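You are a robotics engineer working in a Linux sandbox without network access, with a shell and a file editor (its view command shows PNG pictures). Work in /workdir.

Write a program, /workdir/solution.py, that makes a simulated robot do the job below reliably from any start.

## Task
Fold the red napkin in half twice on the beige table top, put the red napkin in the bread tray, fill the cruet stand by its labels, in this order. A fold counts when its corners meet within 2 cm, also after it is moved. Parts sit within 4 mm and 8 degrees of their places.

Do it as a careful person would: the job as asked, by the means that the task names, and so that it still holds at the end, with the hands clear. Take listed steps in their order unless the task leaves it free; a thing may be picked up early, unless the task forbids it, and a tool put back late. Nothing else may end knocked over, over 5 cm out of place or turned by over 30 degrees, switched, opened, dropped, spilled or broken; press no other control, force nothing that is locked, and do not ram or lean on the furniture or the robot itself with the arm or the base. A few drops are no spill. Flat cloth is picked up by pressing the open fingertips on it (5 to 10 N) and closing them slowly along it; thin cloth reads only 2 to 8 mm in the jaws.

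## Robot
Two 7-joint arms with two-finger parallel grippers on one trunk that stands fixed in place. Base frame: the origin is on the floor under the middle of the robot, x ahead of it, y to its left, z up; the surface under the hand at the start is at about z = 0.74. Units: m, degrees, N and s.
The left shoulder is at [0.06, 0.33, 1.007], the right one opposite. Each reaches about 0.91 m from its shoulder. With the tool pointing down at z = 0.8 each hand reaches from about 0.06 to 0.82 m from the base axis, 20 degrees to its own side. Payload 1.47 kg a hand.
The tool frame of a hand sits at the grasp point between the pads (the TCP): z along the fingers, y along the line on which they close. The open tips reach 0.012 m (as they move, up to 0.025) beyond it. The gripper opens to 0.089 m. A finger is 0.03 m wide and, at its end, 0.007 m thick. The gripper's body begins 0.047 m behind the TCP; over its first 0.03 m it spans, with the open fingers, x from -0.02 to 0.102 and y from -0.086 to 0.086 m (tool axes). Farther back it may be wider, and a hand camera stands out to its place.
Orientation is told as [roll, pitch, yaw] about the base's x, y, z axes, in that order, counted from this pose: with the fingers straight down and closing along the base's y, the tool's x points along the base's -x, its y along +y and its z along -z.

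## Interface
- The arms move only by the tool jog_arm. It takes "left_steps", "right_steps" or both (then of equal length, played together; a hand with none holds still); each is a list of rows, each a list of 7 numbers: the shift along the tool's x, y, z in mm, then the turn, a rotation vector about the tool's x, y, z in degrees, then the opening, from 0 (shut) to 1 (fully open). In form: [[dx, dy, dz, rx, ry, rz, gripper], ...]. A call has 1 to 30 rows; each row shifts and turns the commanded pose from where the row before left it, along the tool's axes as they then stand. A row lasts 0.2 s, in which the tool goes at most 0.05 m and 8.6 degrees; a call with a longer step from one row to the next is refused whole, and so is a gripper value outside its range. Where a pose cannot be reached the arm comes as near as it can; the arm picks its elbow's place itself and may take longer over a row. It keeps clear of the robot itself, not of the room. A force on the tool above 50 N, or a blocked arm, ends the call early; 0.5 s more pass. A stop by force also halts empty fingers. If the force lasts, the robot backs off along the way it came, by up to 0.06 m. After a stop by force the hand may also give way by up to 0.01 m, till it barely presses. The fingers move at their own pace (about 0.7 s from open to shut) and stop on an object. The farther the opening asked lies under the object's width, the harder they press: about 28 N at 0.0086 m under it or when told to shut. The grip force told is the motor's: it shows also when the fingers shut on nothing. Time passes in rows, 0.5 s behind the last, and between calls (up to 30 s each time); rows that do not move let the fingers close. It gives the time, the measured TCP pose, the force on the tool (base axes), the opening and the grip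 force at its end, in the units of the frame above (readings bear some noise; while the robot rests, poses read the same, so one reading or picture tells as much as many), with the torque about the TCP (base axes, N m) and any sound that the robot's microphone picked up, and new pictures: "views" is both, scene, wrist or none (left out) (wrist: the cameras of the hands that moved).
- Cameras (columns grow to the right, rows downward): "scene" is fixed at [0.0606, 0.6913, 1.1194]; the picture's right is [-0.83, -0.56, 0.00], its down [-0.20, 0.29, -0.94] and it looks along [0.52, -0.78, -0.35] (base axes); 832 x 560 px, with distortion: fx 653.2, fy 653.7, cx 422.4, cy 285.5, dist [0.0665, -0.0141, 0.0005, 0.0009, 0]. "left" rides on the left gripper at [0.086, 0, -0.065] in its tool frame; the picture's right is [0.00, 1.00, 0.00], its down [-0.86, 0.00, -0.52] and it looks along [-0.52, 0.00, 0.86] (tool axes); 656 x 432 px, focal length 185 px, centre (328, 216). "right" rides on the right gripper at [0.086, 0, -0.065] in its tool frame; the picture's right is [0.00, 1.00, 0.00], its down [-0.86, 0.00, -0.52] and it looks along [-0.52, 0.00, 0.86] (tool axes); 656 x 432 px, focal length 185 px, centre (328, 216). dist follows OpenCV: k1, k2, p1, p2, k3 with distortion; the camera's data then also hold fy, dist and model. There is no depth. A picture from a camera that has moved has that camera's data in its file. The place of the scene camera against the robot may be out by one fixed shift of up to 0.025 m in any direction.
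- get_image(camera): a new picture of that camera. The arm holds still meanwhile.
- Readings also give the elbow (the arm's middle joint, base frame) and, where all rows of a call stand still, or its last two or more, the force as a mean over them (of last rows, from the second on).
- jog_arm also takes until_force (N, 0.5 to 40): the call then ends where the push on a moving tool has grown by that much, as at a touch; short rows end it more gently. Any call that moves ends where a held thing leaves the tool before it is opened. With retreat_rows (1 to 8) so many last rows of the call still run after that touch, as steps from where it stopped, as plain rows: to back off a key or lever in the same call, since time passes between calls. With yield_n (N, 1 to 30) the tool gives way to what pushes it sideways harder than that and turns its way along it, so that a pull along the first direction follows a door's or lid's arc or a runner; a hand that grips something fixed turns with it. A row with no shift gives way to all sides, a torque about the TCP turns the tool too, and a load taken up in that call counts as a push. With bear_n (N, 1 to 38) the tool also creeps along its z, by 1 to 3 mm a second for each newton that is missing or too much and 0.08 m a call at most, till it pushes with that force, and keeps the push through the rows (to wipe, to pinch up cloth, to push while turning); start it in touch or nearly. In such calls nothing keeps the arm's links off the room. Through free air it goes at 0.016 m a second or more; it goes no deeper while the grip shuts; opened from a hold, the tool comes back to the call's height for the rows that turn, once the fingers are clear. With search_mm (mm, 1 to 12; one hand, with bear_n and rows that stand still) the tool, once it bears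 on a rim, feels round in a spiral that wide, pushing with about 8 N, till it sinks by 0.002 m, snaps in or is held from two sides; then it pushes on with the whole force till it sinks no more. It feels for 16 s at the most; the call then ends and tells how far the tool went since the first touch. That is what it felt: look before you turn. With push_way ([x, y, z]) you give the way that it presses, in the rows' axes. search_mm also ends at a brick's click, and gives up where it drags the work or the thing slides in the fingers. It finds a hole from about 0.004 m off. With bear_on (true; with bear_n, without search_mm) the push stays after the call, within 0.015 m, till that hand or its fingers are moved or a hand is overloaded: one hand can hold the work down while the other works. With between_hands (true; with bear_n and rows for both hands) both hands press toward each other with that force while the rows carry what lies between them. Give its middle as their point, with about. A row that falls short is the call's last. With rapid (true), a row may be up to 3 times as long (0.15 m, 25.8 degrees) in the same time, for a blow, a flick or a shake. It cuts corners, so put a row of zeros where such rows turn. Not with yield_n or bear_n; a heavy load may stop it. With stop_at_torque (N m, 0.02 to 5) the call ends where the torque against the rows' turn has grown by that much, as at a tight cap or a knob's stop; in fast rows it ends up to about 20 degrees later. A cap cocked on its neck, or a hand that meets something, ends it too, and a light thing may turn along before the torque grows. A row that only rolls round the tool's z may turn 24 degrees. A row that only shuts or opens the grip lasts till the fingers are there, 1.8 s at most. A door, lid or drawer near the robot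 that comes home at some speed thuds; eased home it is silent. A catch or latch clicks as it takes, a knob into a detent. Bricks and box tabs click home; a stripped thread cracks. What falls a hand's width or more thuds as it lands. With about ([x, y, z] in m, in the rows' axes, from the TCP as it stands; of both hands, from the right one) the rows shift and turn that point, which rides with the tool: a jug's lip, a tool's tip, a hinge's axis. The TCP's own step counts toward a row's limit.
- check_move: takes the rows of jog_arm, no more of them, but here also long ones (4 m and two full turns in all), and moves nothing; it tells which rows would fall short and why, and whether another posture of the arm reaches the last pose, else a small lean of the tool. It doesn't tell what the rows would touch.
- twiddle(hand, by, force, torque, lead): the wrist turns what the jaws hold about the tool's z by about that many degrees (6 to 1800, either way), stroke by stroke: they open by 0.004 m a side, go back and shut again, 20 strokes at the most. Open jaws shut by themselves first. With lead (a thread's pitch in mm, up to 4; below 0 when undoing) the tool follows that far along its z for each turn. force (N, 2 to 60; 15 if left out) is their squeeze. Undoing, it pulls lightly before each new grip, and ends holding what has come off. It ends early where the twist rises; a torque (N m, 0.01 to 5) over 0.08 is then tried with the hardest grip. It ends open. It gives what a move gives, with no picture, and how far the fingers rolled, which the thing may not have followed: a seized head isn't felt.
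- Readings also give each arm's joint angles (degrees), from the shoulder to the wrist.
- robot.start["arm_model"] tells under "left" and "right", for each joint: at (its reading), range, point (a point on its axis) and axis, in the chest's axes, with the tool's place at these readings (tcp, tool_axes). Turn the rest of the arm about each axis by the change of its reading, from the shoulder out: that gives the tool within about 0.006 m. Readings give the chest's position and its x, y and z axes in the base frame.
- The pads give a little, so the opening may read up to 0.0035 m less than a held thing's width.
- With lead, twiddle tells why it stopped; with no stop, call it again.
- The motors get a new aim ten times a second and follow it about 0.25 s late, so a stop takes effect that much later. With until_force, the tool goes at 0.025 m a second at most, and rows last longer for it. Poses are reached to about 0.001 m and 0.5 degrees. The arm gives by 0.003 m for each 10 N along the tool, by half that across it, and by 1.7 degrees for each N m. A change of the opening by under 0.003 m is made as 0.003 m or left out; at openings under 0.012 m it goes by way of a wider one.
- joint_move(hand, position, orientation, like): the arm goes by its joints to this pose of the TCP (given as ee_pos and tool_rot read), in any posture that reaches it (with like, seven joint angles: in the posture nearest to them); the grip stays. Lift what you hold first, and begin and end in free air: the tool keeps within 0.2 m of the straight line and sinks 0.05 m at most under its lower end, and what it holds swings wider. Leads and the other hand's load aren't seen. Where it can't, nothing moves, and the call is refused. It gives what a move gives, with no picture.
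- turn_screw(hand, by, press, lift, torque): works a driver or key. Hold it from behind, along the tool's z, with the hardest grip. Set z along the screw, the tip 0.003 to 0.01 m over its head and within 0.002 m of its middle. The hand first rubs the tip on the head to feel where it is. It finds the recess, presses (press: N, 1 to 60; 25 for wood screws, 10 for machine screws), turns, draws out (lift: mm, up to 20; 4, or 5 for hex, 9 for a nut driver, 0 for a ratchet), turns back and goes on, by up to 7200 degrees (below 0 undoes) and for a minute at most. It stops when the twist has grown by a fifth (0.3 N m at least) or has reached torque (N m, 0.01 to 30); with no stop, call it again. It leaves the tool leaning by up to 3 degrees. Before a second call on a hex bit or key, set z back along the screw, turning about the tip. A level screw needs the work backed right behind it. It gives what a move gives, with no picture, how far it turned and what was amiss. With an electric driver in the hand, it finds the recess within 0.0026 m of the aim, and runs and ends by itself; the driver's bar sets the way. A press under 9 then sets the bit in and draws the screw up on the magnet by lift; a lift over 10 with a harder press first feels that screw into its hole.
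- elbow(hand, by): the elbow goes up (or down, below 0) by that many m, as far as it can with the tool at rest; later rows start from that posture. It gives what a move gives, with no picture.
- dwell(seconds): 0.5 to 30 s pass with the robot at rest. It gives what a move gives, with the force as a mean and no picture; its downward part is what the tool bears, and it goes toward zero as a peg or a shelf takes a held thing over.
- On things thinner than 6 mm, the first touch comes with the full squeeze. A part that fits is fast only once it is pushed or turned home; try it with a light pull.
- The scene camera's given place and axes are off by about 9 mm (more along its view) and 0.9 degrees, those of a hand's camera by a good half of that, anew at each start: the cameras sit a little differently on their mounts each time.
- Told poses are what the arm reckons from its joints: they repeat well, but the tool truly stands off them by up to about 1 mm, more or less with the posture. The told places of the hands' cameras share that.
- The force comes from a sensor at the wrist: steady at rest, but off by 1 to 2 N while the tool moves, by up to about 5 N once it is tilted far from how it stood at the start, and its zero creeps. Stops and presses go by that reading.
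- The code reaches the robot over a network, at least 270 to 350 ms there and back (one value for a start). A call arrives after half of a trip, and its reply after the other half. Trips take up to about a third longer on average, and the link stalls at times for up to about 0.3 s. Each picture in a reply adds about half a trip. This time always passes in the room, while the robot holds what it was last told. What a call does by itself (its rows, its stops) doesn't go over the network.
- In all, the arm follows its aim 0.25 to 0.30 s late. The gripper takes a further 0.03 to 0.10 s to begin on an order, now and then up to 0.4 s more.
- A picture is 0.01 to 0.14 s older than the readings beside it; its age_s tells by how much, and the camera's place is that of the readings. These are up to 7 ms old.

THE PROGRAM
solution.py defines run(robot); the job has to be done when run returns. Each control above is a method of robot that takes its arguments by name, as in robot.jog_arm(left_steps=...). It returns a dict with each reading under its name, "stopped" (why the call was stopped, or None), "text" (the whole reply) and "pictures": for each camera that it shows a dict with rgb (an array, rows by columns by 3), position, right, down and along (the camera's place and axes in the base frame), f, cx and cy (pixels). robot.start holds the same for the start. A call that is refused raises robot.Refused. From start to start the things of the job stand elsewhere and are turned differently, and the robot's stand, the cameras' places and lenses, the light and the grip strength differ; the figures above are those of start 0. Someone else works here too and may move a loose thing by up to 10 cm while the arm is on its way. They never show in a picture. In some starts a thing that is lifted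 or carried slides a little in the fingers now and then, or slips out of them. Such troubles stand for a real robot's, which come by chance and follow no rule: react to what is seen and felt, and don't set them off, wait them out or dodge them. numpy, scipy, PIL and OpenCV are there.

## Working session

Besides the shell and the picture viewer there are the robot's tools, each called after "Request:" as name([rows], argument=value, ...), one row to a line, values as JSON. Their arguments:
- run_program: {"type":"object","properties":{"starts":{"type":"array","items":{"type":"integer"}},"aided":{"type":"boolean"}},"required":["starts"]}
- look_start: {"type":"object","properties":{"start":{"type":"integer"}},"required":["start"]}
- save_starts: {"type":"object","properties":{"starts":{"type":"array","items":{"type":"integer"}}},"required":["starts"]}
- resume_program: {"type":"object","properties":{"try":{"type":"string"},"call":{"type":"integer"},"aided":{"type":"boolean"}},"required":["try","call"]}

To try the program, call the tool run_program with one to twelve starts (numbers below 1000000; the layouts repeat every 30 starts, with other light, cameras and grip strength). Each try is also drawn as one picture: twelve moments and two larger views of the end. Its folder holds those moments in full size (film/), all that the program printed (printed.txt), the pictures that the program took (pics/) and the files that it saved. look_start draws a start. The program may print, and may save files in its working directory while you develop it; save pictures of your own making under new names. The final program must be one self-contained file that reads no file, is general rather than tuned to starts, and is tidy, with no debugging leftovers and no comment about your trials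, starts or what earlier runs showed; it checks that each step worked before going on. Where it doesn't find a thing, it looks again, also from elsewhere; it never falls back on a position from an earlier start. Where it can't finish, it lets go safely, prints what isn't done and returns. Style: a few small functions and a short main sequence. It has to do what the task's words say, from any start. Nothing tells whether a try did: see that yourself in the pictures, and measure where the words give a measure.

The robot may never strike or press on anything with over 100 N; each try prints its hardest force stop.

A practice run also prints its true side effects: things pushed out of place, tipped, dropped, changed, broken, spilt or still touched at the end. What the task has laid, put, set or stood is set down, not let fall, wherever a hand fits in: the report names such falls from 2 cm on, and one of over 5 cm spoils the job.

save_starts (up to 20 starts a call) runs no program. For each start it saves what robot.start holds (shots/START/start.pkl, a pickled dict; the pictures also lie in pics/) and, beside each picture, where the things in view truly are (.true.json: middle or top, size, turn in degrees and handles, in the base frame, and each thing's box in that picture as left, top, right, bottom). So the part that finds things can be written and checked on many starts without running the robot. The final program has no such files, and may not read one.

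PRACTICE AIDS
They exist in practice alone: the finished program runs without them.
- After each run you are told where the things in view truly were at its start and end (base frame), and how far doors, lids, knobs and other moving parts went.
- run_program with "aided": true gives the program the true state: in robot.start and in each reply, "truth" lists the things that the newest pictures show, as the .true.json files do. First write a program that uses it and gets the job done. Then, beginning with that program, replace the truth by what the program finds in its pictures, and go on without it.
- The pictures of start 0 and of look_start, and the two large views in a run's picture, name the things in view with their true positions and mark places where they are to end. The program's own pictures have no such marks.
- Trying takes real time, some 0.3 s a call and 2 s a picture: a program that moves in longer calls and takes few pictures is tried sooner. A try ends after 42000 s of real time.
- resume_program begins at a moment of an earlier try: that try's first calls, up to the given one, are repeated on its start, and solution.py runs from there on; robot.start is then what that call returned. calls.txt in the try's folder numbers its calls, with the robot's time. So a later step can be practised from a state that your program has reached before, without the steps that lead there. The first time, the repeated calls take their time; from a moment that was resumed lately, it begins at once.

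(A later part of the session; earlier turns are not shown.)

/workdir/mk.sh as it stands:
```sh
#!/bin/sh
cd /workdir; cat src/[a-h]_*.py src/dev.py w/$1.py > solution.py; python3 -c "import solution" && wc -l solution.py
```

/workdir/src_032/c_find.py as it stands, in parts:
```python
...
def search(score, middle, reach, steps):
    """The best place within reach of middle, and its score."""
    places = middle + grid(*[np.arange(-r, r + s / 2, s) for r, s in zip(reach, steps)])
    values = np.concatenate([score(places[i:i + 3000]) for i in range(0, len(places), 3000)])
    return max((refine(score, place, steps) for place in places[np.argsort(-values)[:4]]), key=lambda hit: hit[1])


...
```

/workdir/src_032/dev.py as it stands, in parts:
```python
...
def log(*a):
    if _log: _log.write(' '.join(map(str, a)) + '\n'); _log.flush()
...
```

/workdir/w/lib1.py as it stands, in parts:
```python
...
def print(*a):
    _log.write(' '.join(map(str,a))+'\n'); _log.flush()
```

```bash
cd /workdir && for d in runs/032*; do echo -n "$(basename $d) $(grep -o 'wall *[0-9]*' $d/log.txt | grep '[0-9]' | tail -1) $(stat -c %y $d/shot_002* | cut -c12-19) $(stat -c %y $d/log.txt | cut -c12-19); "; done; echo; ./mk.sh x7
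```

```text
032_start690 wall7420 09:06:51 11:10:59; 032_start691 wall 5501 09:06:50 10:38:09; 032_start692 wall7108 09:07:32 11:06:43; 032_start693 wall 5808 09:06:47 10:43:11; 032_start695 wall 5662 09:07:31 10:41:34; 032_start698 wall 5708 09:07:40 10:42:26; 032_start701 wall 5951 09:07:34 10:46:24; 032_start703 wall 5777 09:07:32 10:43:26; 032_start705 wall 5669 09:06:49 10:40:57; 032_start706 wall6899 09:07:37 11:03:25; 032_start712 wall 5458 09:06:49 10:37:24; 032_start713 wall 5612 09:06:48 10:39:59; 
1730 solution.py
```

Request:
run_program(starts=[722,723,725,728,731,733,735,743,729,739,747,727], aided=true)

```text
start 722: the program ran to its end; ended at 521 s after 229 calls; force stops 0; side effects: none; picture: runs/033_start722/film.png
truly, at the start (base frame, m): red napkin middle [0.492, 0.121, 0.761], its own corners [[0.439, 0.244, 0.741], [0.483, 0.131, 0.742], [0.54, 0.003, 0.741], [0.455, 0.18, 0.783]], 23% lying open; beige table top top [0.61, 0.05, 0.74], turned -90.0 degrees; set basket top [0.396, -0.092, 0.744], turned -92.0 degrees; salt cellar middle [0.608, -0.256, 0.771], turned -102.0 degrees; pepper pot middle [0.609, -0.092, 0.771], turned -144.0 degrees; oil cruet middle [0.678, -0.171, 0.787], turned 132.0 degrees; vinegar cruet middle [0.733, -0.106, 0.787], turned -111.0 degrees; herb shaker middle [0.697, 0.284, 0.771], turned 16.0 degrees; bread tray middle [0.396, -0.092, 0.757], turned -92.0 degrees; cruet stand middle [0.662, 0.08, 0.752], turned -90.0 degrees
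truly, at the end (base frame, m): red napkin middle [0.433, 0.226, 0.742], its own corners [[0.31, 0.362, 0.746], [0.573, 0.393, 0.757], [0.598, 0.074, 0.746], [0.301, 0.075, 0.74]], 87% lying open; beige table top top [0.61, 0.05, 0.74], turned -90.0 degrees; set basket top [0.396, -0.093, 0.744], turned -92.0 degrees; salt cellar middle [0.608, -0.256, 0.771], turned -102.0 degrees; pepper pot middle [0.609, -0.092, 0.771], turned -144.0 degrees; oil cruet middle [0.678, -0.171, 0.787], turned 132.0 degrees; vinegar cruet middle [0.733, -0.106, 0.787], turned -111.0 degrees; herb shaker middle [0.697, 0.284, 0.771], turned 16.0 degrees; bread tray middle [0.396, -0.093, 0.757], turned -92.0 degrees; cruet stand middle [0.662, 0.08, 0.752], turned -90.0 degrees
truly, parts that move: dough mixer speed dial turns from 0 (shut) to 120 (open) degrees: 0 at the start, 0 to 0 on the way, 0 at the end; dough mixer guard turns from 0 (shut) to 80 (open) degrees: 0 at the start, 0 to 0 on the way, 0 at the end

start 723: the program ran to its end; ended at 543 s after 251 calls; force stops 0; side effects: none; picture: runs/033_start723/film.png
truly, at the start (base frame, m): red napkin middle [0.467, 0.093, 0.761], its own corners [[0.35, 0.122, 0.741], [0.433, 0.074, 0.741], [0.56, 0.084, 0.741], [0.43, 0.146, 0.768]], 19% lying open; beige table top top [0.66, -0.05, 0.74], turned -90.0 degrees; set basket top [0.458, -0.262, 0.744], turned -94.0 degrees; salt cellar middle [0.56, -0.088, 0.771], turned -109.0 degrees; pepper pot middle [0.725, -0.352, 0.771], turned 103.0 degrees; oil cruet middle [0.668, -0.259, 0.787], turned 60.0 degrees; vinegar cruet middle [0.685, -0.187, 0.787], turned 110.0 degrees; herb shaker middle [0.609, 0.151, 0.771], turned -154.0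 degrees; bread tray middle [0.458, -0.262, 0.757], turned -94.0 degrees; cruet stand middle [0.712, -0.02, 0.752], turned -90.0 degrees; drinks fridge door middle [0.43, -0.737, 0.956], turned to 0.0 degrees (shut 0.0, open 112.0)
truly, at the end (base frame, m): red napkin middle [0.507, 0.118, 0.744], its own corners [[0.614, 0.265, 0.741], [0.56, 0.018, 0.741], [0.333, -0.028, 0.753], [0.379, 0.283, 0.748]], 72% lying open; beige table top top [0.66, -0.05, 0.74], turned -90.0 degrees; set basket top [0.46, -0.265, 0.744], turned -94.0 degrees; salt cellar middle [0.648, -0.342, 0.771], turned -105.0 degrees; pepper pot middle [0.725, -0.352, 0.771], turned 103.0 degrees; oil cruet middle [0.668, -0.259, 0.787], turned 60.0 degrees; vinegar cruet middle [0.685, -0.187, 0.787], turned 110.0 degrees; herb shaker middle [0.727, 0.176, 0.771], turned -149.0 degrees; cruet stand middle [0.712, -0.02, 0.752], turned -90.0 degrees; bread tray middle [0.46, -0.265, 0.757], turned -94.0 degrees; cruet set leaflet middle [0.873, 0.004, 0.873], turned -87.0 degrees
truly, parts that move: drinks fridge door turns from 0 (shut) to 112 (open) degrees: 0 at the start, 0 to 0 on the way, 0 at the end; dough mixer speed dial turns from 0 (shut) to 120 (open) degrees: 0 at the start, 0 to 0 on the way, 0 at the end; dough mixer guard turns from 0 (shut) to 80 (open) degrees: 0 at the start, 0 to 0 on the way, 0 at the end

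start 725: the program ran to its end; ended at 602 s after 264 calls; force stops 0; side effects: none; picture: runs/033_start725/film.png
truly, at the start (base frame, m): red napkin middle [0.54, 0.045, 0.756], its own corners [[0.464, 0.149, 0.741], [0.516, 0.055, 0.741], [0.602, -0.012, 0.741], [0.682, 0.09, 0.741]], 29% lying open; beige table top top [0.71, -0.05, 0.74], turned -90.0 degrees; set basket top [0.521, -0.199, 0.744], turned -87.0 degrees; salt cellar middle [0.645, -0.359, 0.771], turned 109.0 degrees; pepper pot middle [0.685, -0.263, 0.771], turned 114.0 degrees; oil cruet middle [0.757, -0.271, 0.787], turned 80.0 degrees; vinegar cruet middle [0.722, -0.188, 0.787], turned 12.0 degrees; herb shaker middle [0.666, -0.044, 0.771], turned 174.0 degrees; bread tray middle [0.521, -0.199, 0.757], turned -87.0 degrees
truly, at the end (base frame, m): red napkin middle [0.557, 0.207, 0.742], its own corners [[0.379, 0.165, 0.744], [0.649, 0.322, 0.732], [0.634, 0.337, 0.689], [0.376, 0.174, 0.743]], 50% lying open; beige table top top [0.71, -0.05, 0.74], turned -90.0 degrees; set basket top [0.521, -0.199, 0.744], turned -87.0 degrees; salt cellar middle [0.645, -0.359, 0.771], turned 109.0 degrees; pepper pot middle [0.685, -0.263, 0.771], turned 114.0 degrees; oil cruet middle [0.757, -0.271, 0.787], turned 80.0 degrees; vinegar cruet middle [0.722, -0.188, 0.787], turned 12.0 degrees; herb shaker middle [0.77, 0.169, 0.771], turned 178.0 degrees; bread tray middle [0.521, -0.199, 0.757], turned -87.0 degrees; cruet stand middle [0.762, -0.02, 0.752], turned -90.0 degrees
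truly, parts that move: dough mixer speed dial turns from 0 (shut) to 120 (open) degrees: 0 at the start, 0 to 0 on the way, 0 at the end; dough mixer guard turns from 0 (shut) to 80 (open) degrees: 0 at the start, 0 to 0 on the way, 0 at the end

start 728: the program ran to its end; ended at 704 s after 316 calls; force stops 0; side effects: none; picture: runs/033_start728/film.png
truly, at the start (base frame, m): red napkin middle [0.452, 0.065, 0.76], its own corners [[0.389, 0.176, 0.745], [0.433, 0.081, 0.74], [0.526, 0.013, 0.741], [0.428, 0.127, 0.794]], 22% lying open; beige table top top [0.66, -0.05, 0.74], turned -90.0 degrees; set basket top [0.44, -0.25, 0.744], turned -90.0 degrees; salt cellar middle [0.601, -0.137, 0.771], turned -137.0 degrees; pepper pot middle [0.712, -0.348, 0.771], turned 23.0 degrees; oil cruet middle [0.783, -0.368, 0.787], turned -87.0 degrees; vinegar cruet middle [0.735, -0.198, 0.787], turned 29.0 degrees; herb shaker middle [0.675, 0.195, 0.771], turned 3.0 degrees; bread tray middle [0.44, -0.25, 0.757], turned -90.0 degrees
truly, at the end (base frame, m): red napkin middle [0.436, 0.02, 0.756], its own corners [[0.413, -0.019, 0.741], [0.462, 0.025, 0.741], [0.39, 0.048, 0.768], [0.414, 0.039, 0.741]], 18% lying open; beige table top top [0.66, -0.05, 0.74], turned -90.0 degrees; set basket top [0.44, -0.247, 0.744], turned -90.0 degrees; salt cellar middle [0.601, -0.137, 0.771], turned -137.0 degrees; pepper pot middle [0.712, -0.348, 0.771], turned 23.0 degrees; oil cruet middle [0.783, -0.368, 0.787], turned -87.0 degrees; vinegar cruet middle [0.735, -0.198, 0.787], turned 29.0 degrees; herb shaker middle [0.724, 0.194, 0.771], turned 3.0 degrees; bread tray middle [0.44, -0.247, 0.757], turned -90.0 degrees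; cruet stand middle [0.712, -0.02, 0.752], turned -90.0 degrees
truly, parts that move: dough mixer speed dial turns from 0 (shut) to 120 (open) degrees: 0 at the start, 0 to 0 on the way, 0 at the end; dough mixer guard turns from 0 (shut) to 80 (open) degrees: 0 at the start, 0 to 0 on the way, 0 at the end; drinks fridge door turns from 0 (shut) to 112 (open) degrees: 0 at the start, 0 to 0 on the way, 0 at the end

start 731: the program ran to its end; ended at 560 s after 258 calls; force stops 0; side effects: none; picture: runs/033_start731/film.png
truly, at the start (base frame, m): red napkin middle [0.425, 0.067, 0.757], its own corners [[0.343, 0.159, 0.741], [0.401, 0.073, 0.74], [0.515, 0.021, 0.741], [0.408, 0.085, 0.783]], 22% lying open; beige table top top [0.61, -0.05, 0.74], turned -90.0 degrees; set basket top [0.442, -0.247, 0.744], turned -100.0 degrees; salt cellar middle [0.667, -0.357, 0.771], turned 146.0 degrees; pepper pot middle [0.711, -0.293, 0.771], turned -166.0 degrees; oil cruet middle [0.63, -0.259, 0.787], turned 99.0 degrees; vinegar cruet middle [0.645, -0.205, 0.787], turned 86.0 degrees; herb shaker middle [0.567, 0.049, 0.771], turned 75.0 degrees; bread tray middle [0.442, -0.247, 0.757], turned -100.0 degrees; cruet stand middle [0.662, -0.02, 0.752], turned -90.0 degrees; drinks fridge door middle [0.38, -0.738, 0.956], turned to 0.0 degrees (shut 0.0, open 112.0)
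truly, at the end (base frame, m): red napkin middle [0.34, 0.124, 0.745], its own corners [[0.279, -0.034, 0.741], [0.262, -0.028, 0.744], [0.26, 0.287, 0.741], [0.328, 0.282, 0.744]], 42% lying open; beige table top top [0.61, -0.05, 0.74], turned -90.0 degrees; set basket top [0.442, -0.247, 0.744], turned -100.0 degrees; salt cellar middle [0.667, -0.357, 0.771], turned 146.0 degrees; pepper pot middle [0.711, -0.293, 0.771], turned -166.0 degrees; oil cruet middle [0.63, -0.259, 0.787], turned 99.0 degrees; vinegar cruet middle [0.645, -0.205, 0.787], turned 86.0 degrees; herb shaker middle [0.673, 0.172, 0.771], turned 70.0 degrees; cruet stand middle [0.662, -0.02, 0.752], turned -90.0 degrees; bread tray middle [0.442, -0.247, 0.757], turned -100.0 degrees
truly, parts that move: drinks fridge door turns from 0 (shut) to 112 (open) degrees: 0 at the start, 0 to 0 on the way, 0 at the end; dough mixer speed dial turns from 0 (shut) to 120 (open) degrees: 0 at the start, 0 to 0 on the way, 0 at the end; dough mixer guard turns from 0 (shut) to 80 (open) degrees: 0 at the start, 0 to 0 on the way, 0 at the end

start 733: the program ran to its end; ended at 528 s after 227 calls; force stops 0; side effects: none; picture: runs/033_start733/film.png
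truly, at the start (base frame, m): red napkin middle [0.446, 0.169, 0.759], its own corners [[0.352, 0.255, 0.749], [0.43, 0.173, 0.741], [0.53, 0.142, 0.741], [0.408, 0.207, 0.782]], 22% lying open; beige table top top [0.56, 0.0, 0.74], turned -90.0 degrees; set basket top [0.417, -0.212, 0.744], turned -89.0 degrees; salt cellar middle [0.507, -0.036, 0.771], turned 113.0 degrees; pepper pot middle [0.663, -0.13, 0.771], turned -96.0 degrees; oil cruet middle [0.604, -0.282, 0.787], turned -145.0 degrees; vinegar cruet middle [0.602, -0.163, 0.787], turned -114.0 degrees; herb shaker middle [0.531, 0.279, 0.771], turned 79.0 degrees; bread tray middle [0.417, -0.212, 0.757], turned -89.0 degrees; cruet stand middle [0.612, 0.03, 0.752], turned -90.0 degrees
truly, at the end (base frame, m): red napkin middle [0.38, 0.197, 0.745], its own corners [[0.55, 0.269, 0.75], [0.544, 0.063, 0.741], [0.216, 0.044, 0.741], [0.232, 0.312, 0.742]], 78% lying open; beige table top top [0.56, 0.0, 0.74], turned -90.0 degrees; set basket top [0.417, -0.212, 0.744], turned -89.0 degrees; salt cellar middle [0.227, -0.095, 0.771], turned 113.0 degrees; pepper pot middle [0.663, -0.13, 0.771], turned -96.0 degrees; oil cruet middle [0.604, -0.282, 0.787], turned -145.0 degrees; vinegar cruet middle [0.602, -0.163, 0.787], turned -114.0 degrees; herb shaker middle [0.626, 0.283, 0.771], turned 80.0 degrees; cruet stand middle [0.612, 0.03, 0.752], turned -90.0 degrees; bread tray middle [0.417, -0.212, 0.757], turned -89.0 degrees
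truly, parts that move: dough mixer speed dial turns from 0 (shut) to 120 (open) degrees: 0 at the start, 0 to 0 on the way, 0 at the end; dough mixer guard turns from 0 (shut) to 80 (open) degrees: 0 at the start, 0 to 0 on the way, 0 at the end

start 735: the program ran to its end; ended at 623 s after 266 calls; force stops 0; side effects: none; picture: runs/033_start735/film.png
truly, at the start (base frame, m): red napkin middle [0.494, 0.176, 0.758], its own corners [[0.4, 0.266, 0.759], [0.472, 0.192, 0.741], [0.584, 0.123, 0.741], [0.462, 0.236, 0.772]], 22% lying open; beige table top top [0.66, 0.05, 0.74], turned -90.0 degrees; set basket top [0.427, -0.15, 0.744], turned -93.0 degrees; salt cellar middle [0.653, -0.237, 0.771], turned -123.0 degrees; pepper pot middle [0.619, -0.002, 0.771], turned 119.0 degrees; oil cruet middle [0.724, -0.211, 0.787], turned -72.0 degrees; vinegar cruet middle [0.668, -0.09, 0.787], turned 39.0 degrees; herb shaker middle [0.733, 0.26, 0.771], turned 95.0 degrees; bread tray middle [0.427, -0.15, 0.757], turned -93.0 degrees
truly, at the end (base frame, m): red napkin middle [0.437, 0.105, 0.75], its own corners [[0.463, 0.158, 0.741], [0.336, 0.123, 0.743], [0.411, 0.19, 0.744], [0.411, 0.19, 0.749]], 20% lying open; beige table top top [0.66, 0.05, 0.74], turned -90.0 degrees; set basket top [0.427, -0.15, 0.744], turned -93.0 degrees; salt cellar middle [0.653, -0.237, 0.771], turned -123.0 degrees; pepper pot middle [0.606, -0.053, 0.771], turned 115.0 degrees; oil cruet middle [0.724, -0.211, 0.787], turned -72.0 degrees; vinegar cruet middle [0.668, -0.09, 0.787], turned 39.0 degrees; herb shaker middle [0.733, 0.26, 0.771], turned 95.0 degrees; cruet stand middle [0.712, 0.08, 0.752], turned -90.0 degrees; bread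 tray middle [0.427, -0.15, 0.757], turned -93.0 degrees
truly, parts that move: dough mixer speed dial turns from 0 (shut) to 120 (open) degrees: 0 at the start, 0 to 0 on the way, 0 at the end; dough mixer guard turns from 0 (shut) to 80 (open) degrees: 0 at the start, 0 to 0 on the way, 0 at the end; drinks fridge door turns from 0 (shut) to 112 (open) degrees: 0 at the start, 0 to 0 on the way, 0 at the end

start 743: the program ran to its end; ended at 733 s after 321 calls; force stops 0; side effects: none; picture: runs/033_start743/film.png
truly, at the start (base frame, m): red napkin middle [0.487, 0.107, 0.759], its own corners [[0.403, 0.202, 0.749], [0.47, 0.114, 0.741], [0.575, 0.026, 0.741], [0.432, 0.12, 0.773]], 20% lying open; beige table top top [0.61, 0.0, 0.74], turned -90.0 degrees; set basket top [0.385, -0.184, 0.744], turned -90.0 degrees; salt cellar middle [0.611, -0.196, 0.771], turned -23.0 degrees; pepper pot middle [0.607, -0.281, 0.771], turned -108.0 degrees; oil cruet middle [0.692, -0.156, 0.787], turned 88.0 degrees; vinegar cruet middle [0.549, -0.012, 0.787], turned 83.0 degrees; herb shaker middle [0.689, 0.223, 0.771], turned -105.0 degrees; bread tray middle [0.385, -0.184, 0.757], turned -90.0 degrees; cruet stand middle [0.662, 0.03, 0.752], turned -90.0 degrees
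truly, at the end (base frame, m): red napkin middle [0.357, -0.17, 0.753], its own corners [[0.321, -0.098, 0.748], [0.365, -0.081, 0.756], [0.405, -0.078, 0.745], [0.339, -0.098, 0.746]], 21% lying open; beige table top top [0.61, 0.0, 0.74], turned -90.0 degrees; set basket top [0.385, -0.187, 0.744], turned -91.0 degrees; salt cellar middle [0.611, -0.196, 0.771], turned -23.0 degrees; pepper pot middle [0.607, -0.281, 0.771], turned -108.0 degrees; oil cruet middle [0.692, -0.156, 0.787], turned 88.0 degrees; vinegar cruet middle [0.674, -0.238, 0.787], turned 73.0 degrees; herb shaker middle [0.689, 0.223, 0.771], turned -105.0 degrees; cruet stand middle [0.662, 0.03, 0.752], turned -90.0 degrees; bread tray middle [0.385, -0.187, 0.757], turned -91.0 degrees
truly, parts that move: dough mixer speed dial turns from 0 (shut) to 120 (open) degrees: 0 at the start, 0 to 0 on the way, 0 at the end; dough mixer guard turns from 0 (shut) to 80 (open) degrees: 0 at the start, 0 to 0 on the way, 0 at the end; drinks fridge door turns from 0 (shut) to 112 (open) degrees: 0 at the start, 0 to 0 on the way, 0 at the end

start 729: the program ran to its end; ended at 534 s after 262 calls; force stops 0; side effects: none; picture: runs/033_start729/film.png
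truly, at the start (base frame, m): red napkin middle [0.481, 0.068, 0.76], its own corners [[0.401, 0.16, 0.753], [0.453, 0.075, 0.741], [0.574, -0.003, 0.743], [0.442, 0.101, 0.789]], 21% lying open; beige table top top [0.66, 0.0, 0.74], turned -90.0 degrees; set basket top [0.436, -0.203, 0.744], turned -87.0 degrees; salt cellar middle [0.684, -0.165, 0.771], turned 43.0 degrees; pepper pot middle [0.742, -0.275, 0.771], turned 165.0 degrees; oil cruet middle [0.642, -0.258, 0.787], turned 5.0 degrees; vinegar cruet middle [0.538, -0.034, 0.787], turned 97.0 degrees; herb shaker middle [0.62, 0.191, 0.771], turned -53.0 degrees; drinks fridge door middle [0.43, -0.687, 0.956], turned to 0.0 degrees (shut 0.0, open 112.0); drink can middle [0.62, -0.598, 0.852], turned -92.0 degrees; drink can middle [0.619, -0.689, 0.852], turned -90.0 degrees; drink can middle [0.618, -0.51, 0.852], turned -91.0 degrees; cruet stand middle [0.712, 0.03, 0.752], turned -90.0 degrees; drink can middle [0.699, -0.6, 0.852], turned -92.0 degrees; bread tray middle [0.436, -0.203, 0.757], turned -87.0 degrees; drink can middle [0.7, -0.691, 0.852], turned -92.0 degrees
truly, at the end (base frame, m): red napkin middle [0.471, 0.169, 0.741], its own corners [[0.635, 0.332, 0.746], [0.634, 0.004, 0.748], [0.335, 0.004, 0.741], [0.335, 0.336, 0.741]], 93% lying open; beige table top top [0.66, 0.0, 0.74], turned -90.0 degrees; set basket top [0.436, -0.203, 0.744], turned -87.0 degrees; salt cellar middle [0.684, -0.165, 0.771], turned 43.0 degrees; pepper pot middle [0.742, -0.275, 0.771], turned 165.0 degrees; oil cruet middle [0.642, -0.258, 0.787], turned 5.0 degrees; vinegar cruet middle [0.602, -0.162, 0.787], turned 98.0 degrees; herb shaker middle [0.721, 0.219, 0.771], turned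 -48.0 degrees; cruet stand middle [0.712, 0.03, 0.752], turned -90.0 degrees; bread tray middle [0.436, -0.203, 0.757], turned -87.0 degrees
truly, parts that move: drinks fridge door turns from 0 (shut) to 112 (open) degrees: 0 at the start, 0 to 0 on the way, 0 at the end; dough mixer speed dial turns from 0 (shut) to 120 (open) degrees: 0 at the start, 0 to 0 on the way, 0 at the end; dough mixer guard turns from 0 (shut) to 80 (open) degrees: 0 at the start, 0 to 0 on the way, 0 at the end; dough mixer hook turns from 0 (shut) to 180 (open) degrees: 0 at the start, 0 to 0 on the way, 0 at the end

start 739: the program ran to its end; ended at 643 s after 244 calls; force stops 0; side effects: none; picture: runs/033_start739/film.png
truly, at the start (base frame, m): red napkin middle [0.511, 0.116, 0.758], its own corners [[0.42, 0.214, 0.748], [0.493, 0.136, 0.741], [0.626, 0.076, 0.741], [0.465, 0.164, 0.783]], 23% lying open; beige table top top [0.61, -0.05, 0.74], turned -90.0 degrees; set basket top [0.39, -0.221, 0.744], turned -79.0 degrees; salt cellar middle [0.583, -0.351, 0.771], turned 50.0 degrees; pepper pot middle [0.57, -0.227, 0.771], turned 49.0 degrees; oil cruet middle [0.64, -0.311, 0.787], turned 97.0 degrees; vinegar cruet middle [0.652, -0.246, 0.787], turned 121.0 degrees; herb shaker middle [0.739, 0.066, 0.771], turned 113.0 degrees; bread tray middle [0.39, -0.221, 0.757], turned -79.0 degrees; cruet stand middle [0.662, -0.02, 0.752], turned -90.0 degrees; drinks fridge door middle [0.38, -0.738, 0.956], turned to 0.0 degrees (shut 0.0, open 112.0)
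truly, at the end (base frame, m): red napkin middle [0.434, 0.123, 0.742], its own corners [[0.599, -0.047, 0.741], [0.599, 0.288, 0.743], [0.266, 0.288, 0.741], [0.322, 0.007, 0.741]], 96% lying open; beige table top top [0.61, -0.05, 0.74], turned -90.0 degrees; set basket top [0.39, -0.221, 0.744], turned -79.0 degrees; salt cellar middle [0.583, -0.351, 0.771], turned 50.0 degrees; pepper pot middle [0.57, -0.227, 0.771], turned 49.0 degrees; oil cruet middle [0.64, -0.311, 0.787], turned 97.0 degrees; vinegar cruet middle [0.652, -0.246, 0.787], turned 121.0 degrees; herb shaker middle [0.739, 0.066, 0.771], turned 113.0 degrees; cruet stand middle [0.662, -0.02, 0.752], turned -90.0 degrees; bread tray middle [0.39, -0.221, 0.757], turned -79.0 degrees
truly, parts that move: drinks fridge door turns from 0 (shut) to 112 (open) degrees: 0 at the start, 0 to 0 on the way, 0 at the end; dough mixer speed dial turns from 0 (shut) to 120 (open) degrees: 0 at the start, 0 to 0 on the way, 0 at the end; dough mixer guard turns from 0 (shut) to 80 (open) degrees: 0 at the start, 0 to 0 on the way, 0 at the end

start 747: the program ran to its end; ended at 510 s after 242 calls; force stops 0; side effects: none; picture: runs/033_start747/film.png
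truly, at the start (base frame, m): red napkin middle [0.548, 0.085, 0.761], its own corners [[0.456, 0.148, 0.758], [0.531, 0.089, 0.741], [0.62, 0.005, 0.775], [0.514, 0.137, 0.784]], 18% lying open; beige table top top [0.66, 0.0, 0.74], turned -90.0 degrees; set basket top [0.432, -0.209, 0.744], turned -88.0 degrees; salt cellar middle [0.622, 0.029, 0.771], turned -15.0 degrees; pepper pot middle [0.665, -0.294, 0.771], turned 102.0 degrees; oil cruet middle [0.606, -0.231, 0.787], turned -31.0 degrees; vinegar cruet middle [0.751, -0.134, 0.787], turned 64.0 degrees; herb shaker middle [0.582, 0.237, 0.771], turned -155.0 degrees; bread tray middle [0.432, -0.209, 0.757], turned -88.0 degrees
truly, at the end (base frame, m): red napkin middle [0.422, 0.19, 0.752], its own corners [[0.348, 0.325, 0.742], [0.379, 0.016, 0.753], [0.468, 0.085, 0.741], [0.356, 0.32, 0.763]], 29% lying open; beige table top top [0.66, 0.0, 0.74], turned -90.0 degrees; set basket top [0.432, -0.209, 0.744], turned -88.0 degrees; salt cellar middle [0.623, -0.102, 0.771], turned -25.0 degrees; pepper pot middle [0.665, -0.294, 0.771], turned 102.0 degrees; oil cruet middle [0.606, -0.231, 0.787], turned -31.0 degrees; vinegar cruet middle [0.751, -0.134, 0.787], turned 64.0 degrees; herb shaker middle [0.723, 0.236, 0.771], turned -153.0 degrees; cruet stand middle [0.712, 0.03, 0.752], turned -90.0 degrees; bread tray middle [0.432, -0.209, 0.757], turned -88.0 degrees
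truly, parts that move: dough mixer speed dial turns from 0 (shut) to 120 (open) degrees: 0 at the start, 0 to 0 on the way, 0 at the end; dough mixer guard turns from 0 (shut) to 80 (open) degrees: 0 at the start, 0 to 0 on the way, 0 at the end; drinks fridge door turns from 0 (shut) to 112 (open) degrees: 0 at the start, 0 to 0 on the way, 0 at the end

start 727: the program ran to its end; ended at 647 s after 305 calls; force stops 0; side effects: none; picture: runs/033_start727/film.png
truly, at the start (base frame, m): red napkin middle [0.516, 0.099, 0.758], its own corners [[0.394, 0.142, 0.741], [0.496, 0.097, 0.741], [0.602, 0.099, 0.741], [0.483, 0.119, 0.775]], 21% lying open; beige table top top [0.66, -0.05, 0.74], turned -90.0 degrees; set basket top [0.447, -0.251, 0.744], turned -85.0 degrees; salt cellar middle [0.617, -0.016, 0.771], turned -145.0 degrees; pepper pot middle [0.623, -0.129, 0.771], turned 109.0 degrees; oil cruet middle [0.714, -0.266, 0.787], turned 123.0 degrees; vinegar cruet middle [0.775, -0.223, 0.787], turned 149.0 degrees; herb shaker middle [0.746, 0.196, 0.771], turned -106.0 degrees; bread tray middle [0.447, -0.251, 0.757], turned -85.0 degrees; cruet stand middle [0.712, -0.02, 0.752], turned -90.0 degrees
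truly, at the end (base frame, m): red napkin middle [0.71, 0.155, 0.764], its own corners [[0.698, 0.206, 0.741], [0.63, 0.179, 0.741], [0.795, 0.234, 0.747], [0.697, 0.072, 0.746]], 25% lying open; beige table top top [0.66, -0.05, 0.74], turned -90.0 degrees; set basket top [0.447, -0.251, 0.744], turned -85.0 degrees; salt cellar middle [0.624, -0.208, 0.771], turned -147.0 degrees; pepper pot middle [0.623, -0.129, 0.771], turned 109.0 degrees; oil cruet middle [0.714, -0.266, 0.787], turned 123.0 degrees; vinegar cruet middle [0.775, -0.223, 0.787], turned 149.0 degrees; cruet stand middle [0.712, -0.02, 0.752], turned -90.0 degrees; bread tray middle [0.447, -0.251, 0.757], turned -85.0 degrees
truly, parts that move: dough mixer speed dial turns from 0 (shut) to 120 (open) degrees: 0 at the start, 0 to 0 on the way, 0 at the end; dough mixer guard turns from 0 (shut) to 80 (open) degrees: 0 at the start, 0 to 0 on the way, 0 at the end; drinks fridge door turns from 0 (shut) to 112 (open) degrees: 0 at the start, 0 to 0 on the way, 0 at the end
```

```bash
cd /workdir && cat > w/h1.py <<'E'
import sys,glob,re,numpy as np,ast
np.set_printoptions(precision=0,suppress=True,linewidth=200)
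def f(a): return re.sub(r'\[ +','[',re.sub(r'(\d)\. *',r'\1 ',str(a))).replace(' ]',']')
for r in sorted(glob.glob('runs/'+sys.argv[1])):
    out=[];prev=None;g=''
    for l in open(r+'/log.txt'):
        l=l.rstrip()
        if l.startswith('ROUND'): p=l.split(); out.append(f'{"" if p[1]!="0" else chr(10)+"  "}R{p[1]}:{float(p[5]):.2f}')
        if l.startswith('TOUCH'): out.append(l)
        if l.startswith('HEMGAPS'): out.append(l)
        if l.startswith('  GRAZE'): g='dz'+l.split()[3]+' Fz'+re.search(r'F \[.*?, .*?, (.*?)\]',l).group(1)
        if l.startswith('  PIN'): g='dz'+l.split()[2]
        if 'Error' in l or 'Failed:' in l: out.append(l[:80])
        if 'STOP' in l and 'as was asked' not in l: out.append(l[:90])
        m=re.match(r'ST (\w+) (\d+) (\[\[.*?\]\]) ?(.*)',l)
        if not m: continue
        tag,mm,c,rest=m.groups(); c=np.array(ast.literal_eval(c))[:,:2]
        if tag=='hem0': prev=c; continue
        if tag=='hem1':
            t=int(rest[-1]); b={0:1,3:2}[t]; out.append(f'\n    hem {rest} {g}: T-B {f(prev[t]-prev[b])} dT{f(c[t]-prev[t])} dB{f(c[b]-prev[b])}')
        elif tag=='nudged': out.append(f'\n       nudge {rest.rsplit(" ",1)[0]} {g}: moved '+''.join(f(x) for x in c-prev)+f' -> {mm}')
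        elif tag in ('over','laid','hang','laidout') and len(sys.argv)<3: out.append(f'{tag}{mm}'+(' '+rest if rest else ''))
        else: out.append(f'\n    {tag}({mm}) '+''.join(f(x-c[1]) for x in c[[0,2,3]])+' '+rest)
        prev=c
    print(r[5:],' '.join(out))
E
python3 w/h1.py '033*' | sed 's/[-0-9]*\.0\b/&/g; s/\.0\([],]\)/\1/g' | cut -c1-200
```

```text
033_start722 
  R0:0.22 R1:0.34 R2:0.66 R3:0.99 R4:1.00 RF1:0.50 HEMGAPS [0.009 0.001] 
    F2(33) [-1 -1][-7 30][-23 1]  
       nudge G 4 [-6, 16] dz0.8 Fz-0.2: moved [-9 19][-8 18][-11 16][-7 14] -> 33 
       nudge G 3 [-6, 12] dz1.3 Fz2.9: moved [-5 13][-6 12][-8 13][-7 12] -> 33 
       nudge G 6 [-6, 12] dz-0.3 Fz0.0: moved [-1 1][0 0][0 0][0 0] -> 33 TOUCH table 1.1 [-0.6, -0.2, 2.9] 
    slid(32) [-2 1][-7 30][-24 2]  
    gripped(32) [-9 4][-7 31][-24 3] ('along', 0.03, 0.011) 0.0015 over32 laid28 stroke True 
    tray(28) [-17 17][-3 29][-11 24]  
       nudge P 2.5 [8, 0] dz2.7: moved [7 0][-1 -1][1 1][1 1] -> 30 TOUCH traycloth 3.2 [0.2, -0.8, 2.4] 
    grippedT(31) [-17 16][-3 31][-10 25] ('along', 0.04, 0.011) 0.0084 hang167 laidout121 
    out(121) [83 38][-20 88][67 101]  
  R0:0.16 R1:0.33 R2:0.60 R3:0.70 R4:0.88 <run_path>.Failed: wall cap
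033_start723 
  R0:0.19 R1:0.56 R2:0.98 
    hem G 1.5 [9, 4] 3 dz0.1 Fz0.8: T-B [-9 -8] dT[4 3] dB[5 2] 
    hem G 2.5 [9, 4] 3 dz-0.6 Fz-0.1: T-B [-10 -7] dT[2 1] dB[0 1] RF1:0.50 HEMGAPS [-0.002  0.006] 
    F2(22) [-18 -8][-2 -10][-9 -13]  
       nudge G 3 [11, 2] dz0.9 Fz2.2: moved [9 2][9 2][9 3][9 1] -> 20 
       nudge G 6 [10, 1] dz-0.5 Fz-0.3: moved [3 0][0 0][0 0][0 0] -> 18 
       nudge P 2.5 [6, 0] dz2.9: moved [6 -1][1 -1][0 -1][1 0] -> 16 TOUCH table 0.7 [-0.7, 0.7, 2.3] 
    slid(16) [-10 -9][-2 -10][-8 -14]  
    gripped(15) [-11 -9][0 -9][-7 -14] ('along', 0.04, 0.006) 0.0017 over34 laid32 stroke True 
    tray(32) [-25 -19][-1 -9][-15 -6]  
       nudge G 1.5 [19, 14] dz2.1 Fz1.9: moved [19 15][19 12][19 13][18 13] -> 30 
       nudge P 5.5 [16, 0] dz24.5: moved [-2 -2][-2 -2][-3 -2][-2 -2] -> 30 
       nudge G 4.5 [18, 12] dz0.0 Fz-0.2: moved [14 10][2 2][3 2][3 2] -> 16 TOUCH traycloth 2.6 [0.5, -0.3, 2] 
    grippedT(23) [-22 -9][-1 -9][-15 -6] ('along', 0.04, 0.011) 0.002 hang193 laidout114 
    out(119) [59 -39][-33 29][16 -21]  
  R0:0.16 R1:0.22 R2:0.33 R3:0.56 R4:0.76 <run_path>.Failed: wall cap
033_start725 
  R0:0.28 R1:0.55 R2:0.94 R2s:1.00 R3:1.04 
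    hem G 0.5 [4, 9] 3 dz2.0 Fz5.0: T-B [-5 -13] dT[6 10] dB[5 9] 
    hem G 1.5 [4, 8] 3 dz1.1 Fz2.4: T-B [-4 -12] dT[4 9] dB[4 9] RF1:0.52 HEMGAPS [0.012 0.006] RF1:0.51 HEMGAPS [0.049 0.008] 
  R0:0.51 R1:0.42 R2:0.43 R3:0.94 R3s:0.95 R4:0.95 R5:0.96 R5s:0.99 R6:1.03 
    hem G 2.5 [14, 43] 0 dz0.4 Fz0.7: T-B [-15 -52] dT[8 36] dB[3 32] 
    hem G 0.5 [10, 44] 0 dz1.2 Fz3.6: T-B [-10 -48] dT[6 45] dB[-11 19] RF1:0.50 HEMGAPS [0.044 0.024] 
  R0:0.50 <run_path>.Failed: wall cap
033_start727 
  R0:0.21 R1:0.48 R2:0.97 R3:1.00 
  R0:0.88 R1:0.88 R2:0.89 R3:0.99 R3s:1.00 
    hem G 2.5 [-1, 45] 3 dz0.1 Fz0.0: T-B [1 -51] dT[1 45] dB[11 43] 
    hem G 0.5 [9, 44] 3 dz1.9 Fz1.8: T-B [-9 -49] dT[11 46] dB[18 44] RF1:0.49 HEMGAPS [ 0.028 -0.002] 
    F2(60) [-7 -7][7 -14][-3 -60]  
       nudge P 5.5 [5, 0] dz2.6: moved [3 -1][1 0][0 -2][-1 -1] -> 61 
       nudge G 4.5 [4, -23] dz0.1 Fz0.4: moved [4 -19][7 -23][5 -23][1 -22] -> 62 
       nudge G 4 [4, -26] dz0.4 Fz0.3: moved [9 -27][8 -26][6 -27][0 -25] -> 62 TOUCH table 1.7 [-0.1, 1.1, 2.4]   #211 t463.0 STOP stopped in row 3 (left hand): the held thing left the tool; the comm
    slid(62) [-4 -7][7 -16][-2 -62]  
    gripped(63) [-9 -5][8 -17][-4 -63] ('along', 0.04, 0.006) 0.0019 over52 laid67 stroke True 
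    tray(69) [-57 23][2 -13][-61 -28]  
       nudge G 3 [29, -20] dz1.5 Fz1.7: moved [33 -16][4 -16][2 -11][18 -16] -> 56 
       nudge G 6 [17, -31] dz0.4 Fz-0.1: moved [23 -30][0 -20][-2 -19][10 -25] -> 60 
       nudge G 2.5 [-2, -30] dz2.1 Fz2.7: moved [3 -27][0 -30][-7 -34][-1 -25] -> 60 
       nudge G 1.5 [-5, -30] dz2.5 Fz3.2: moved [-6 -45][0 -30][-2 -30][1 -24] -> 47 TOUCH traycloth 5.2 [0.8, 0.7, 2.7] 
    grippedT(62) [-25 45][-10 -9][-44 -13] ('along', 0.04, 0.011) 0.0024 hang98 laidout62 
    out(60) [-27 54][16 11][-31 31]  
       nudge P 5.5 [34, 0] dz0.5: moved [12 2][0 0][1 0][3 -2] -> 57 
       nudge G 4.5 [18, -30] dz-0.1 Fz1.1: moved [20 -30][14 -25][15 -30][18 -30] -> 53 
       nudge P 4 [18, 0] dz0.9: moved [15 -1][6 -1][5 -1][10 -3] -> 51 
    gripped(62) [-9 61][18 5][-19 25] ('along', 0.04, 0.011) 0.0061 over70 laid152 stroke True 
    tray(149) [-84 123][-7 21][-46 35]  
  R0:0.22 <run_path>.Failed: wall cap
033_start728 
  R0:0.21 R1:0.45 R2:0.56 R3:0.77 R4:0.99 
    hem G 0.5 [-3, 45] 3 dz2.0 Fz4.4: T-B [4 -59] dT[1 44] dB[9 44] 
    hem G 1.5 [4, 45] 3 dz1.2 Fz2.5: T-B [-4 -59] dT[6 44] dB[14 44] RF1:0.47 HEMGAPS [ 0.034 -0.001] 
  R0:0.47 R1:0.36 R2:0.52 R3:0.49 R4:0.64 R5:0.95 R6:0.96 
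    hem G 2.5 [-6, 45] 3 dz0.1 Fz3.3: T-B [6 -51] dT[-3 48] dB[5 48] 
    hem G 0.5 [3, 45] 3 dz2.1 Fz5.3: T-B [-2 -51] dT[4 46] dB[12 45] RF1:0.51 HEMGAPS [0.025 0.01 ] 
    F2(40) [-9 -6][-2 2][-34 14]  
       nudge G 4.5 [2, 13] dz0.1 Fz0.5: moved [4 15][4 12][-1 11][1 11] -> 40 
       nudge G 4 [3, 10] dz0.0 Fz1.3: moved [1 9][2 10][2 10][2 9] -> 39 
       nudge G 3 [3, 9] dz0.9 Fz2.9: moved [1 8][1 9][2 8][1 9] -> 39 TOUCH table 0.8 [-0.9, 0.6, 2.1] 
    slid(39) [-11 -2][-7 2][-36 15]  
    gripped(38) [-15 -1][-6 3][-34 16] ('along', 0.04, 0.011) 0.0019 over54 laid54 stroke True 
    tray(54) [-25 7][27 -4][-4 -13]  
       nudge G 6 [34, -10] dz0.2 Fz-0.5: moved [8 -4][2 -1][1 0][0 0] -> 48 
       nudge P 2.5 [36, 0] dz2.5: moved [28 -3][25 -3][9 -1][21 -4] -> 35 
       nudge G 1.5 [19, -11] dz2.2 Fz3.3: moved [14 -12][10 -10][0 -1][8 -8] -> 29 TOUCH traycloth 2.9 [-0.2, 0.9, 2.3] 
    grippedT(27) [-19 5][0 5][-13 -14] ('along', 0.04, 0.011) 0.0019 hang152 laidout78 
    out(80) [24 72][-43 49][15 48]  <run_path>.Failed: wall cap
033_start729 
  R0:0.32 R1:0.33 R2:0.37 R3:0.55 R4:0.49 R5:0.64 R6:1.03 
    hem G 1.5 [5, -7] 0 dz0.9 Fz2.2: T-B [-5 4] dT[3 -6] dB[5 -5] 
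    hem G 2.5 [6, -7] 0 dz-0.2 Fz1.7: T-B [-7 3] dT[5 -6] dB[5 -7] 
    hem G 0.5 [-3, 45] 3 dz3.2 Fz5.0: T-B [3 -57] dT[0 46] dB[9 46] 
    hem G 1.5 [5, 45] 3 dz1.8 Fz3.7: T-B [-6 -57] dT[7 47] dB[15 44] RF1:0.53 HEMGAPS [0.032 0.   ] 
  R0:0.53 R1:0.46 R2:0.57 R3:1.02 
    hem G 2.5 [0, 27] 0 dz0.4 Fz0.7: T-B [0 -31] dT[-2 26] dB[-5 25] 
    hem G 0.5 [-4, 25] 0 dz1.7 Fz2.4: T-B [3 -30] dT[-5 26] dB[-8 26] 
    hem G 1.5 [-1, 26] 3 dz2.1 Fz2.7: T-B [1 -30] dT[0 27] dB[2 27] 
    hem G 2.5 [1, 26] 3 dz1.1 Fz3.7: T-B [-1 -30] dT[2 26] dB[4 25] RF1:0.53 HEMGAPS [0.05  0.006] 
  R0:0.53 R1:1.00 <run_path>.Failed: wall cap
033_start731 
  R0:0.21 R1:0.53 R2:0.99 
    hem G 0.5 [4, 12] 0 dz1.2 Fz3.2: T-B [-4 -16] dT[3 10] dB[1 11] 
    hem G 1.5 [2, 13] 0 dz0.5 Fz1.8: T-B [-2 -17] dT[0 13] dB[0 9] 
    hem G 2.5 [25, -0] 3 dz0.6 Fz0.7: T-B [-25 -3] dT[10 -2] dB[10 -5] 
    hem G 0.5 [25, -4] 3 dz2.1 Fz4.8: T-B [-25 0] dT[9 3] dB[8 -2] RF1:0.50 HEMGAPS [0.007 0.007] RF1:0.50 HEMGAPS [-0.006  0.002] 
  R0:0.50 R1:0.46 R2:0.38 R3:0.82 R4:1.02 RF1:0.53 HEMGAPS [0.008 0.006] RF1:0.51 HEMGAPS [0.007 0.007] 
  R0:0.50 R1:0.44 <run_path>.Failed: wall cap
033_start733 
  R0:0.20 R1:0.28   #60 t132.1 STOP stopped in row 9 (left hand): the held thing left the tool; the commande R2:0.30 R3:0.40 R4:0.60 R5:0.72 R6:1.02 
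    hem G 2.5 [7, 9] 3 dz0.4 Fz0.7: T-B [-7 -13] dT[5 9] dB[6 7] 
    hem G 0.5 [8, 8] 3 dz2.0 Fz6.3: T-B [-8 -11] dT[3 5] dB[4 6] RF1:0.51 HEMGAPS [0.008 0.003] RF1:0.51 HEMGAPS [0.01  0.004] 
  R0:0.51 R1:0.47 R2:0.53 R3:0.54 R4:0.81 <run_path>.Failed: wall cap
033_start735 
  R0:0.20 R1:0.32 R2:0.34 R3:0.34 R4:0.34 R5:0.35 R6:0.35 R7:0.35 R8:0.35 R9:0.35 R10:0.34 R11:0.77 R12:1.03 
    hem G 1.5 [7, 5] 3 dz1.7 Fz2.1: T-B [-7 -9] dT[5 5] dB[5 3] RF1:0.51 HEMGAPS [0.007 0.006] 
    F2(30) [0 -19][16 -25][4 -21]  
       nudge G 4.5 [9, 7] dz0.4 Fz0.4: moved [3 5][1 1][2 1][2 1] -> 31 
       nudge P 4 [6, 0] dz1.4: moved [1 -1][0 0][0 -1][-1 -1] -> 31 TOUCH table 0.6 [0.8, 1.5, 3] 
    slid(31) [1 -16][16 -26][4 -21]  
    gripped(31) [-7 -15][18 -25][6 -22] ('along', 0.04, 0.006) 0.0015 over37 laid49 stroke True 
    tray(50) [-35 -12][13 -25][-2 -24]  
       nudge G 3 [35, -1] dz1.2 Fz3.2: moved [30 1][37 -8][24 -8][36 -6] -> 48 
       nudge G 6 [34, -10] dz0.0 Fz1.0: moved [27 -11][0 -4][0 -1][2 -1] -> 33 TOUCH traycloth 3.0 [-0.1, 0.4, 3] 
    grippedT(35) [-31 -10][0 -24][-4 -21] ('along', 0.04, 0.011) 0.0029 hang105 laidout131 
    out(132) [-70 72][0 0][-30 -53]  
  R0:0.19 <run_path>.Failed: wall cap
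033_start739 
  R0:0.22 R1:0.40 R2:0.47   #48 t122.6 STOP stopped in row 10 (left hand): the held thing left the tool; the command R3:0.24 R4:0.74 R5:0.71 R6:0.76 R7:0.99 R7s:1.00 R8:1.01 R8s:1.00 R9:1.03 R9s:1.03 
033_start743 
  R0:0.20 R1:0.41 R2:0.63 R3:0.63   #69 t178.3 STOP stopped in row 14 (left hand): the held thing left the tool; the command R4:0.27 R5:0.76 R6:0.92 R6s:0.95 R7:0.98 R7s:0.99 RF1:0.50 HEMGAPS [0.006 0
    F2(38) [4 -4][2 34][-9 27]  
       nudge G 4 [-10, 21] dz0.0 Fz1.1: moved [-12 22][-12 21][-18 21][-16 19] -> 38 
       nudge G 3 [-11, 20] dz0.6 Fz2.7: moved [-11 23][-11 23][-15 21][-15 20] -> 37 
       nudge G 6 [-10, 19] dz-0.3 Fz0.2: moved [-2 1][0 0][0 0][0 1] -> 36 TOUCH table 0.6 [-0.4, -0.6, 2.2] 
    slid(37) [2 -3][1 34][-10 27]  
    gripped(36) [1 -2][2 34][-9 28] ('along', 0.04, 0.006) 0.0029 over40 laid32 stroke True 
    tray(33) [-5 7][2 33][-1 29]  
       nudge G 2.5 [0, 10] dz1.0 Fz1.4: moved [-1 12][0 11][-2 13][-2 12] -> 34 
       nudge G 1.5 [-1, 10] dz1.7 Fz3.0: moved [-2 9][-2 11][-3 9][-3 9] -> 33 
       nudge G 5.5 [-1, 10] dz0.1 Fz0.4: moved [0 1][0 0][0 0][0 0] -> 33 
       nudge G 4.5 [-1, 9] dz-0.6 Fz0.9: moved [-2 9][-2 9][-2 5][-2 9] -> 30 TOUCH traycloth 2.7 [-0.8, 0.6, 2.7] 
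    grippedT(31) [-7 6][-2 30][-5 27] ('along', 0.04, 0.011) 0.0029 hang113 laidout59 
    out(59) [-7 22][10 -24][-27 -33]  
       nudge P 4 [8, 0] dz1.3: moved [5 5][3 0][1 2][1 1] -> 64 
       nudge G 3 [5, -35] dz1.0 Fz3.8: moved [12 -35][7 -38][4 -39][3 -31] -> 64 
       nudge G 6 [-2, -35] dz0.4 Fz0.2: moved [6 -38][0 -36][-6 -35][-5 -27] -> 62 
    gripped(62) [-1 36][3 -22][-34 -16] ('along', 0.04, 0.011) 0.0029 over62 laid84 stroke True 
    tray(86) [-18 27][23 -49][15 -37]  
       nudge P 2.5 [33, 0] dz0.4: moved [29 1][21 -7][6 -7][4 -3] -> 85 
       nudge G 1.5 [7, -34] dz1.3 Fz1.4: moved [10 -33][9 -37][1 -33][4 -32] -> 84 
       nudge G 5.5 [1, -35] dz0.9 Fz0.0: moved [9 -28][4 -22][-3 -17][0 -16] -> 73 
       nudge G 4.5 [-2, -35] dz-0.6 Fz0.8: moved [11 -25][0 -32][-13 -32][-8 -33] -> 85 <run_path>.Failed: the napkin is not in sight
033_start747 
  R0:0.16 R1:0.48 R2:1.01 
    hem G 1.5 [-2, 10] 0 dz1.1 Fz2.0: T-B [2 -15] dT[-3 11] dB[-5 8] 
    hem G 2.5 [-3, 9] 0 dz0.3 Fz0.3: T-B [4 -12] dT[-3 4] dB[0 0] RF1:0.51 HEMGAPS [0.005 0.005] 
    F2(31) [-1 -13][-3 9][-18 14]  
       nudge G 1.5 [-6, 20] dz1.8 Fz4.0: moved [-7 21][-8 21][-7 21][-8 19] -> 31 
       nudge G 5.5 [-7, 19] dz-0.4 Fz0.0: moved [-4 7][0 1][-1 1][-1 1] -> 25 
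       nudge G 4.5 [-3, 14] dz-0.3 Fz0.2: moved [-4 12][-5 13][-5 13][-5 12] -> 26 TOUCH table 0.7 [-0.8, 0.8, 2.2] 
    slid(25) [-4 -7][0 9][-15 15]  
    gripped(23) [-11 -7][2 9][-14 15] ('along', 0.04, 0.006) 0.0016 over27 laid31 stroke True 
    tray(30) [-29 4][0 5][-15 8]  
       nudge P 4 [20, 0] dz1.7: moved [15 -2][0 1][-1 1][-2 1] -> 19 TOUCH traycloth 3.3 [0.6, 0.2, 2.4] 
    grippedT(19) [-19 0][0 5][-17 6] ('along', 0.04, 0.011) 0.002 hang174 laidout102 
    out(105) [97 3][7 43][104 12]  
  R0:0.17 R1:0.27 R2:0.19 R3:0.28 R4:0.29 <run_path>.Failed: wall cap
```

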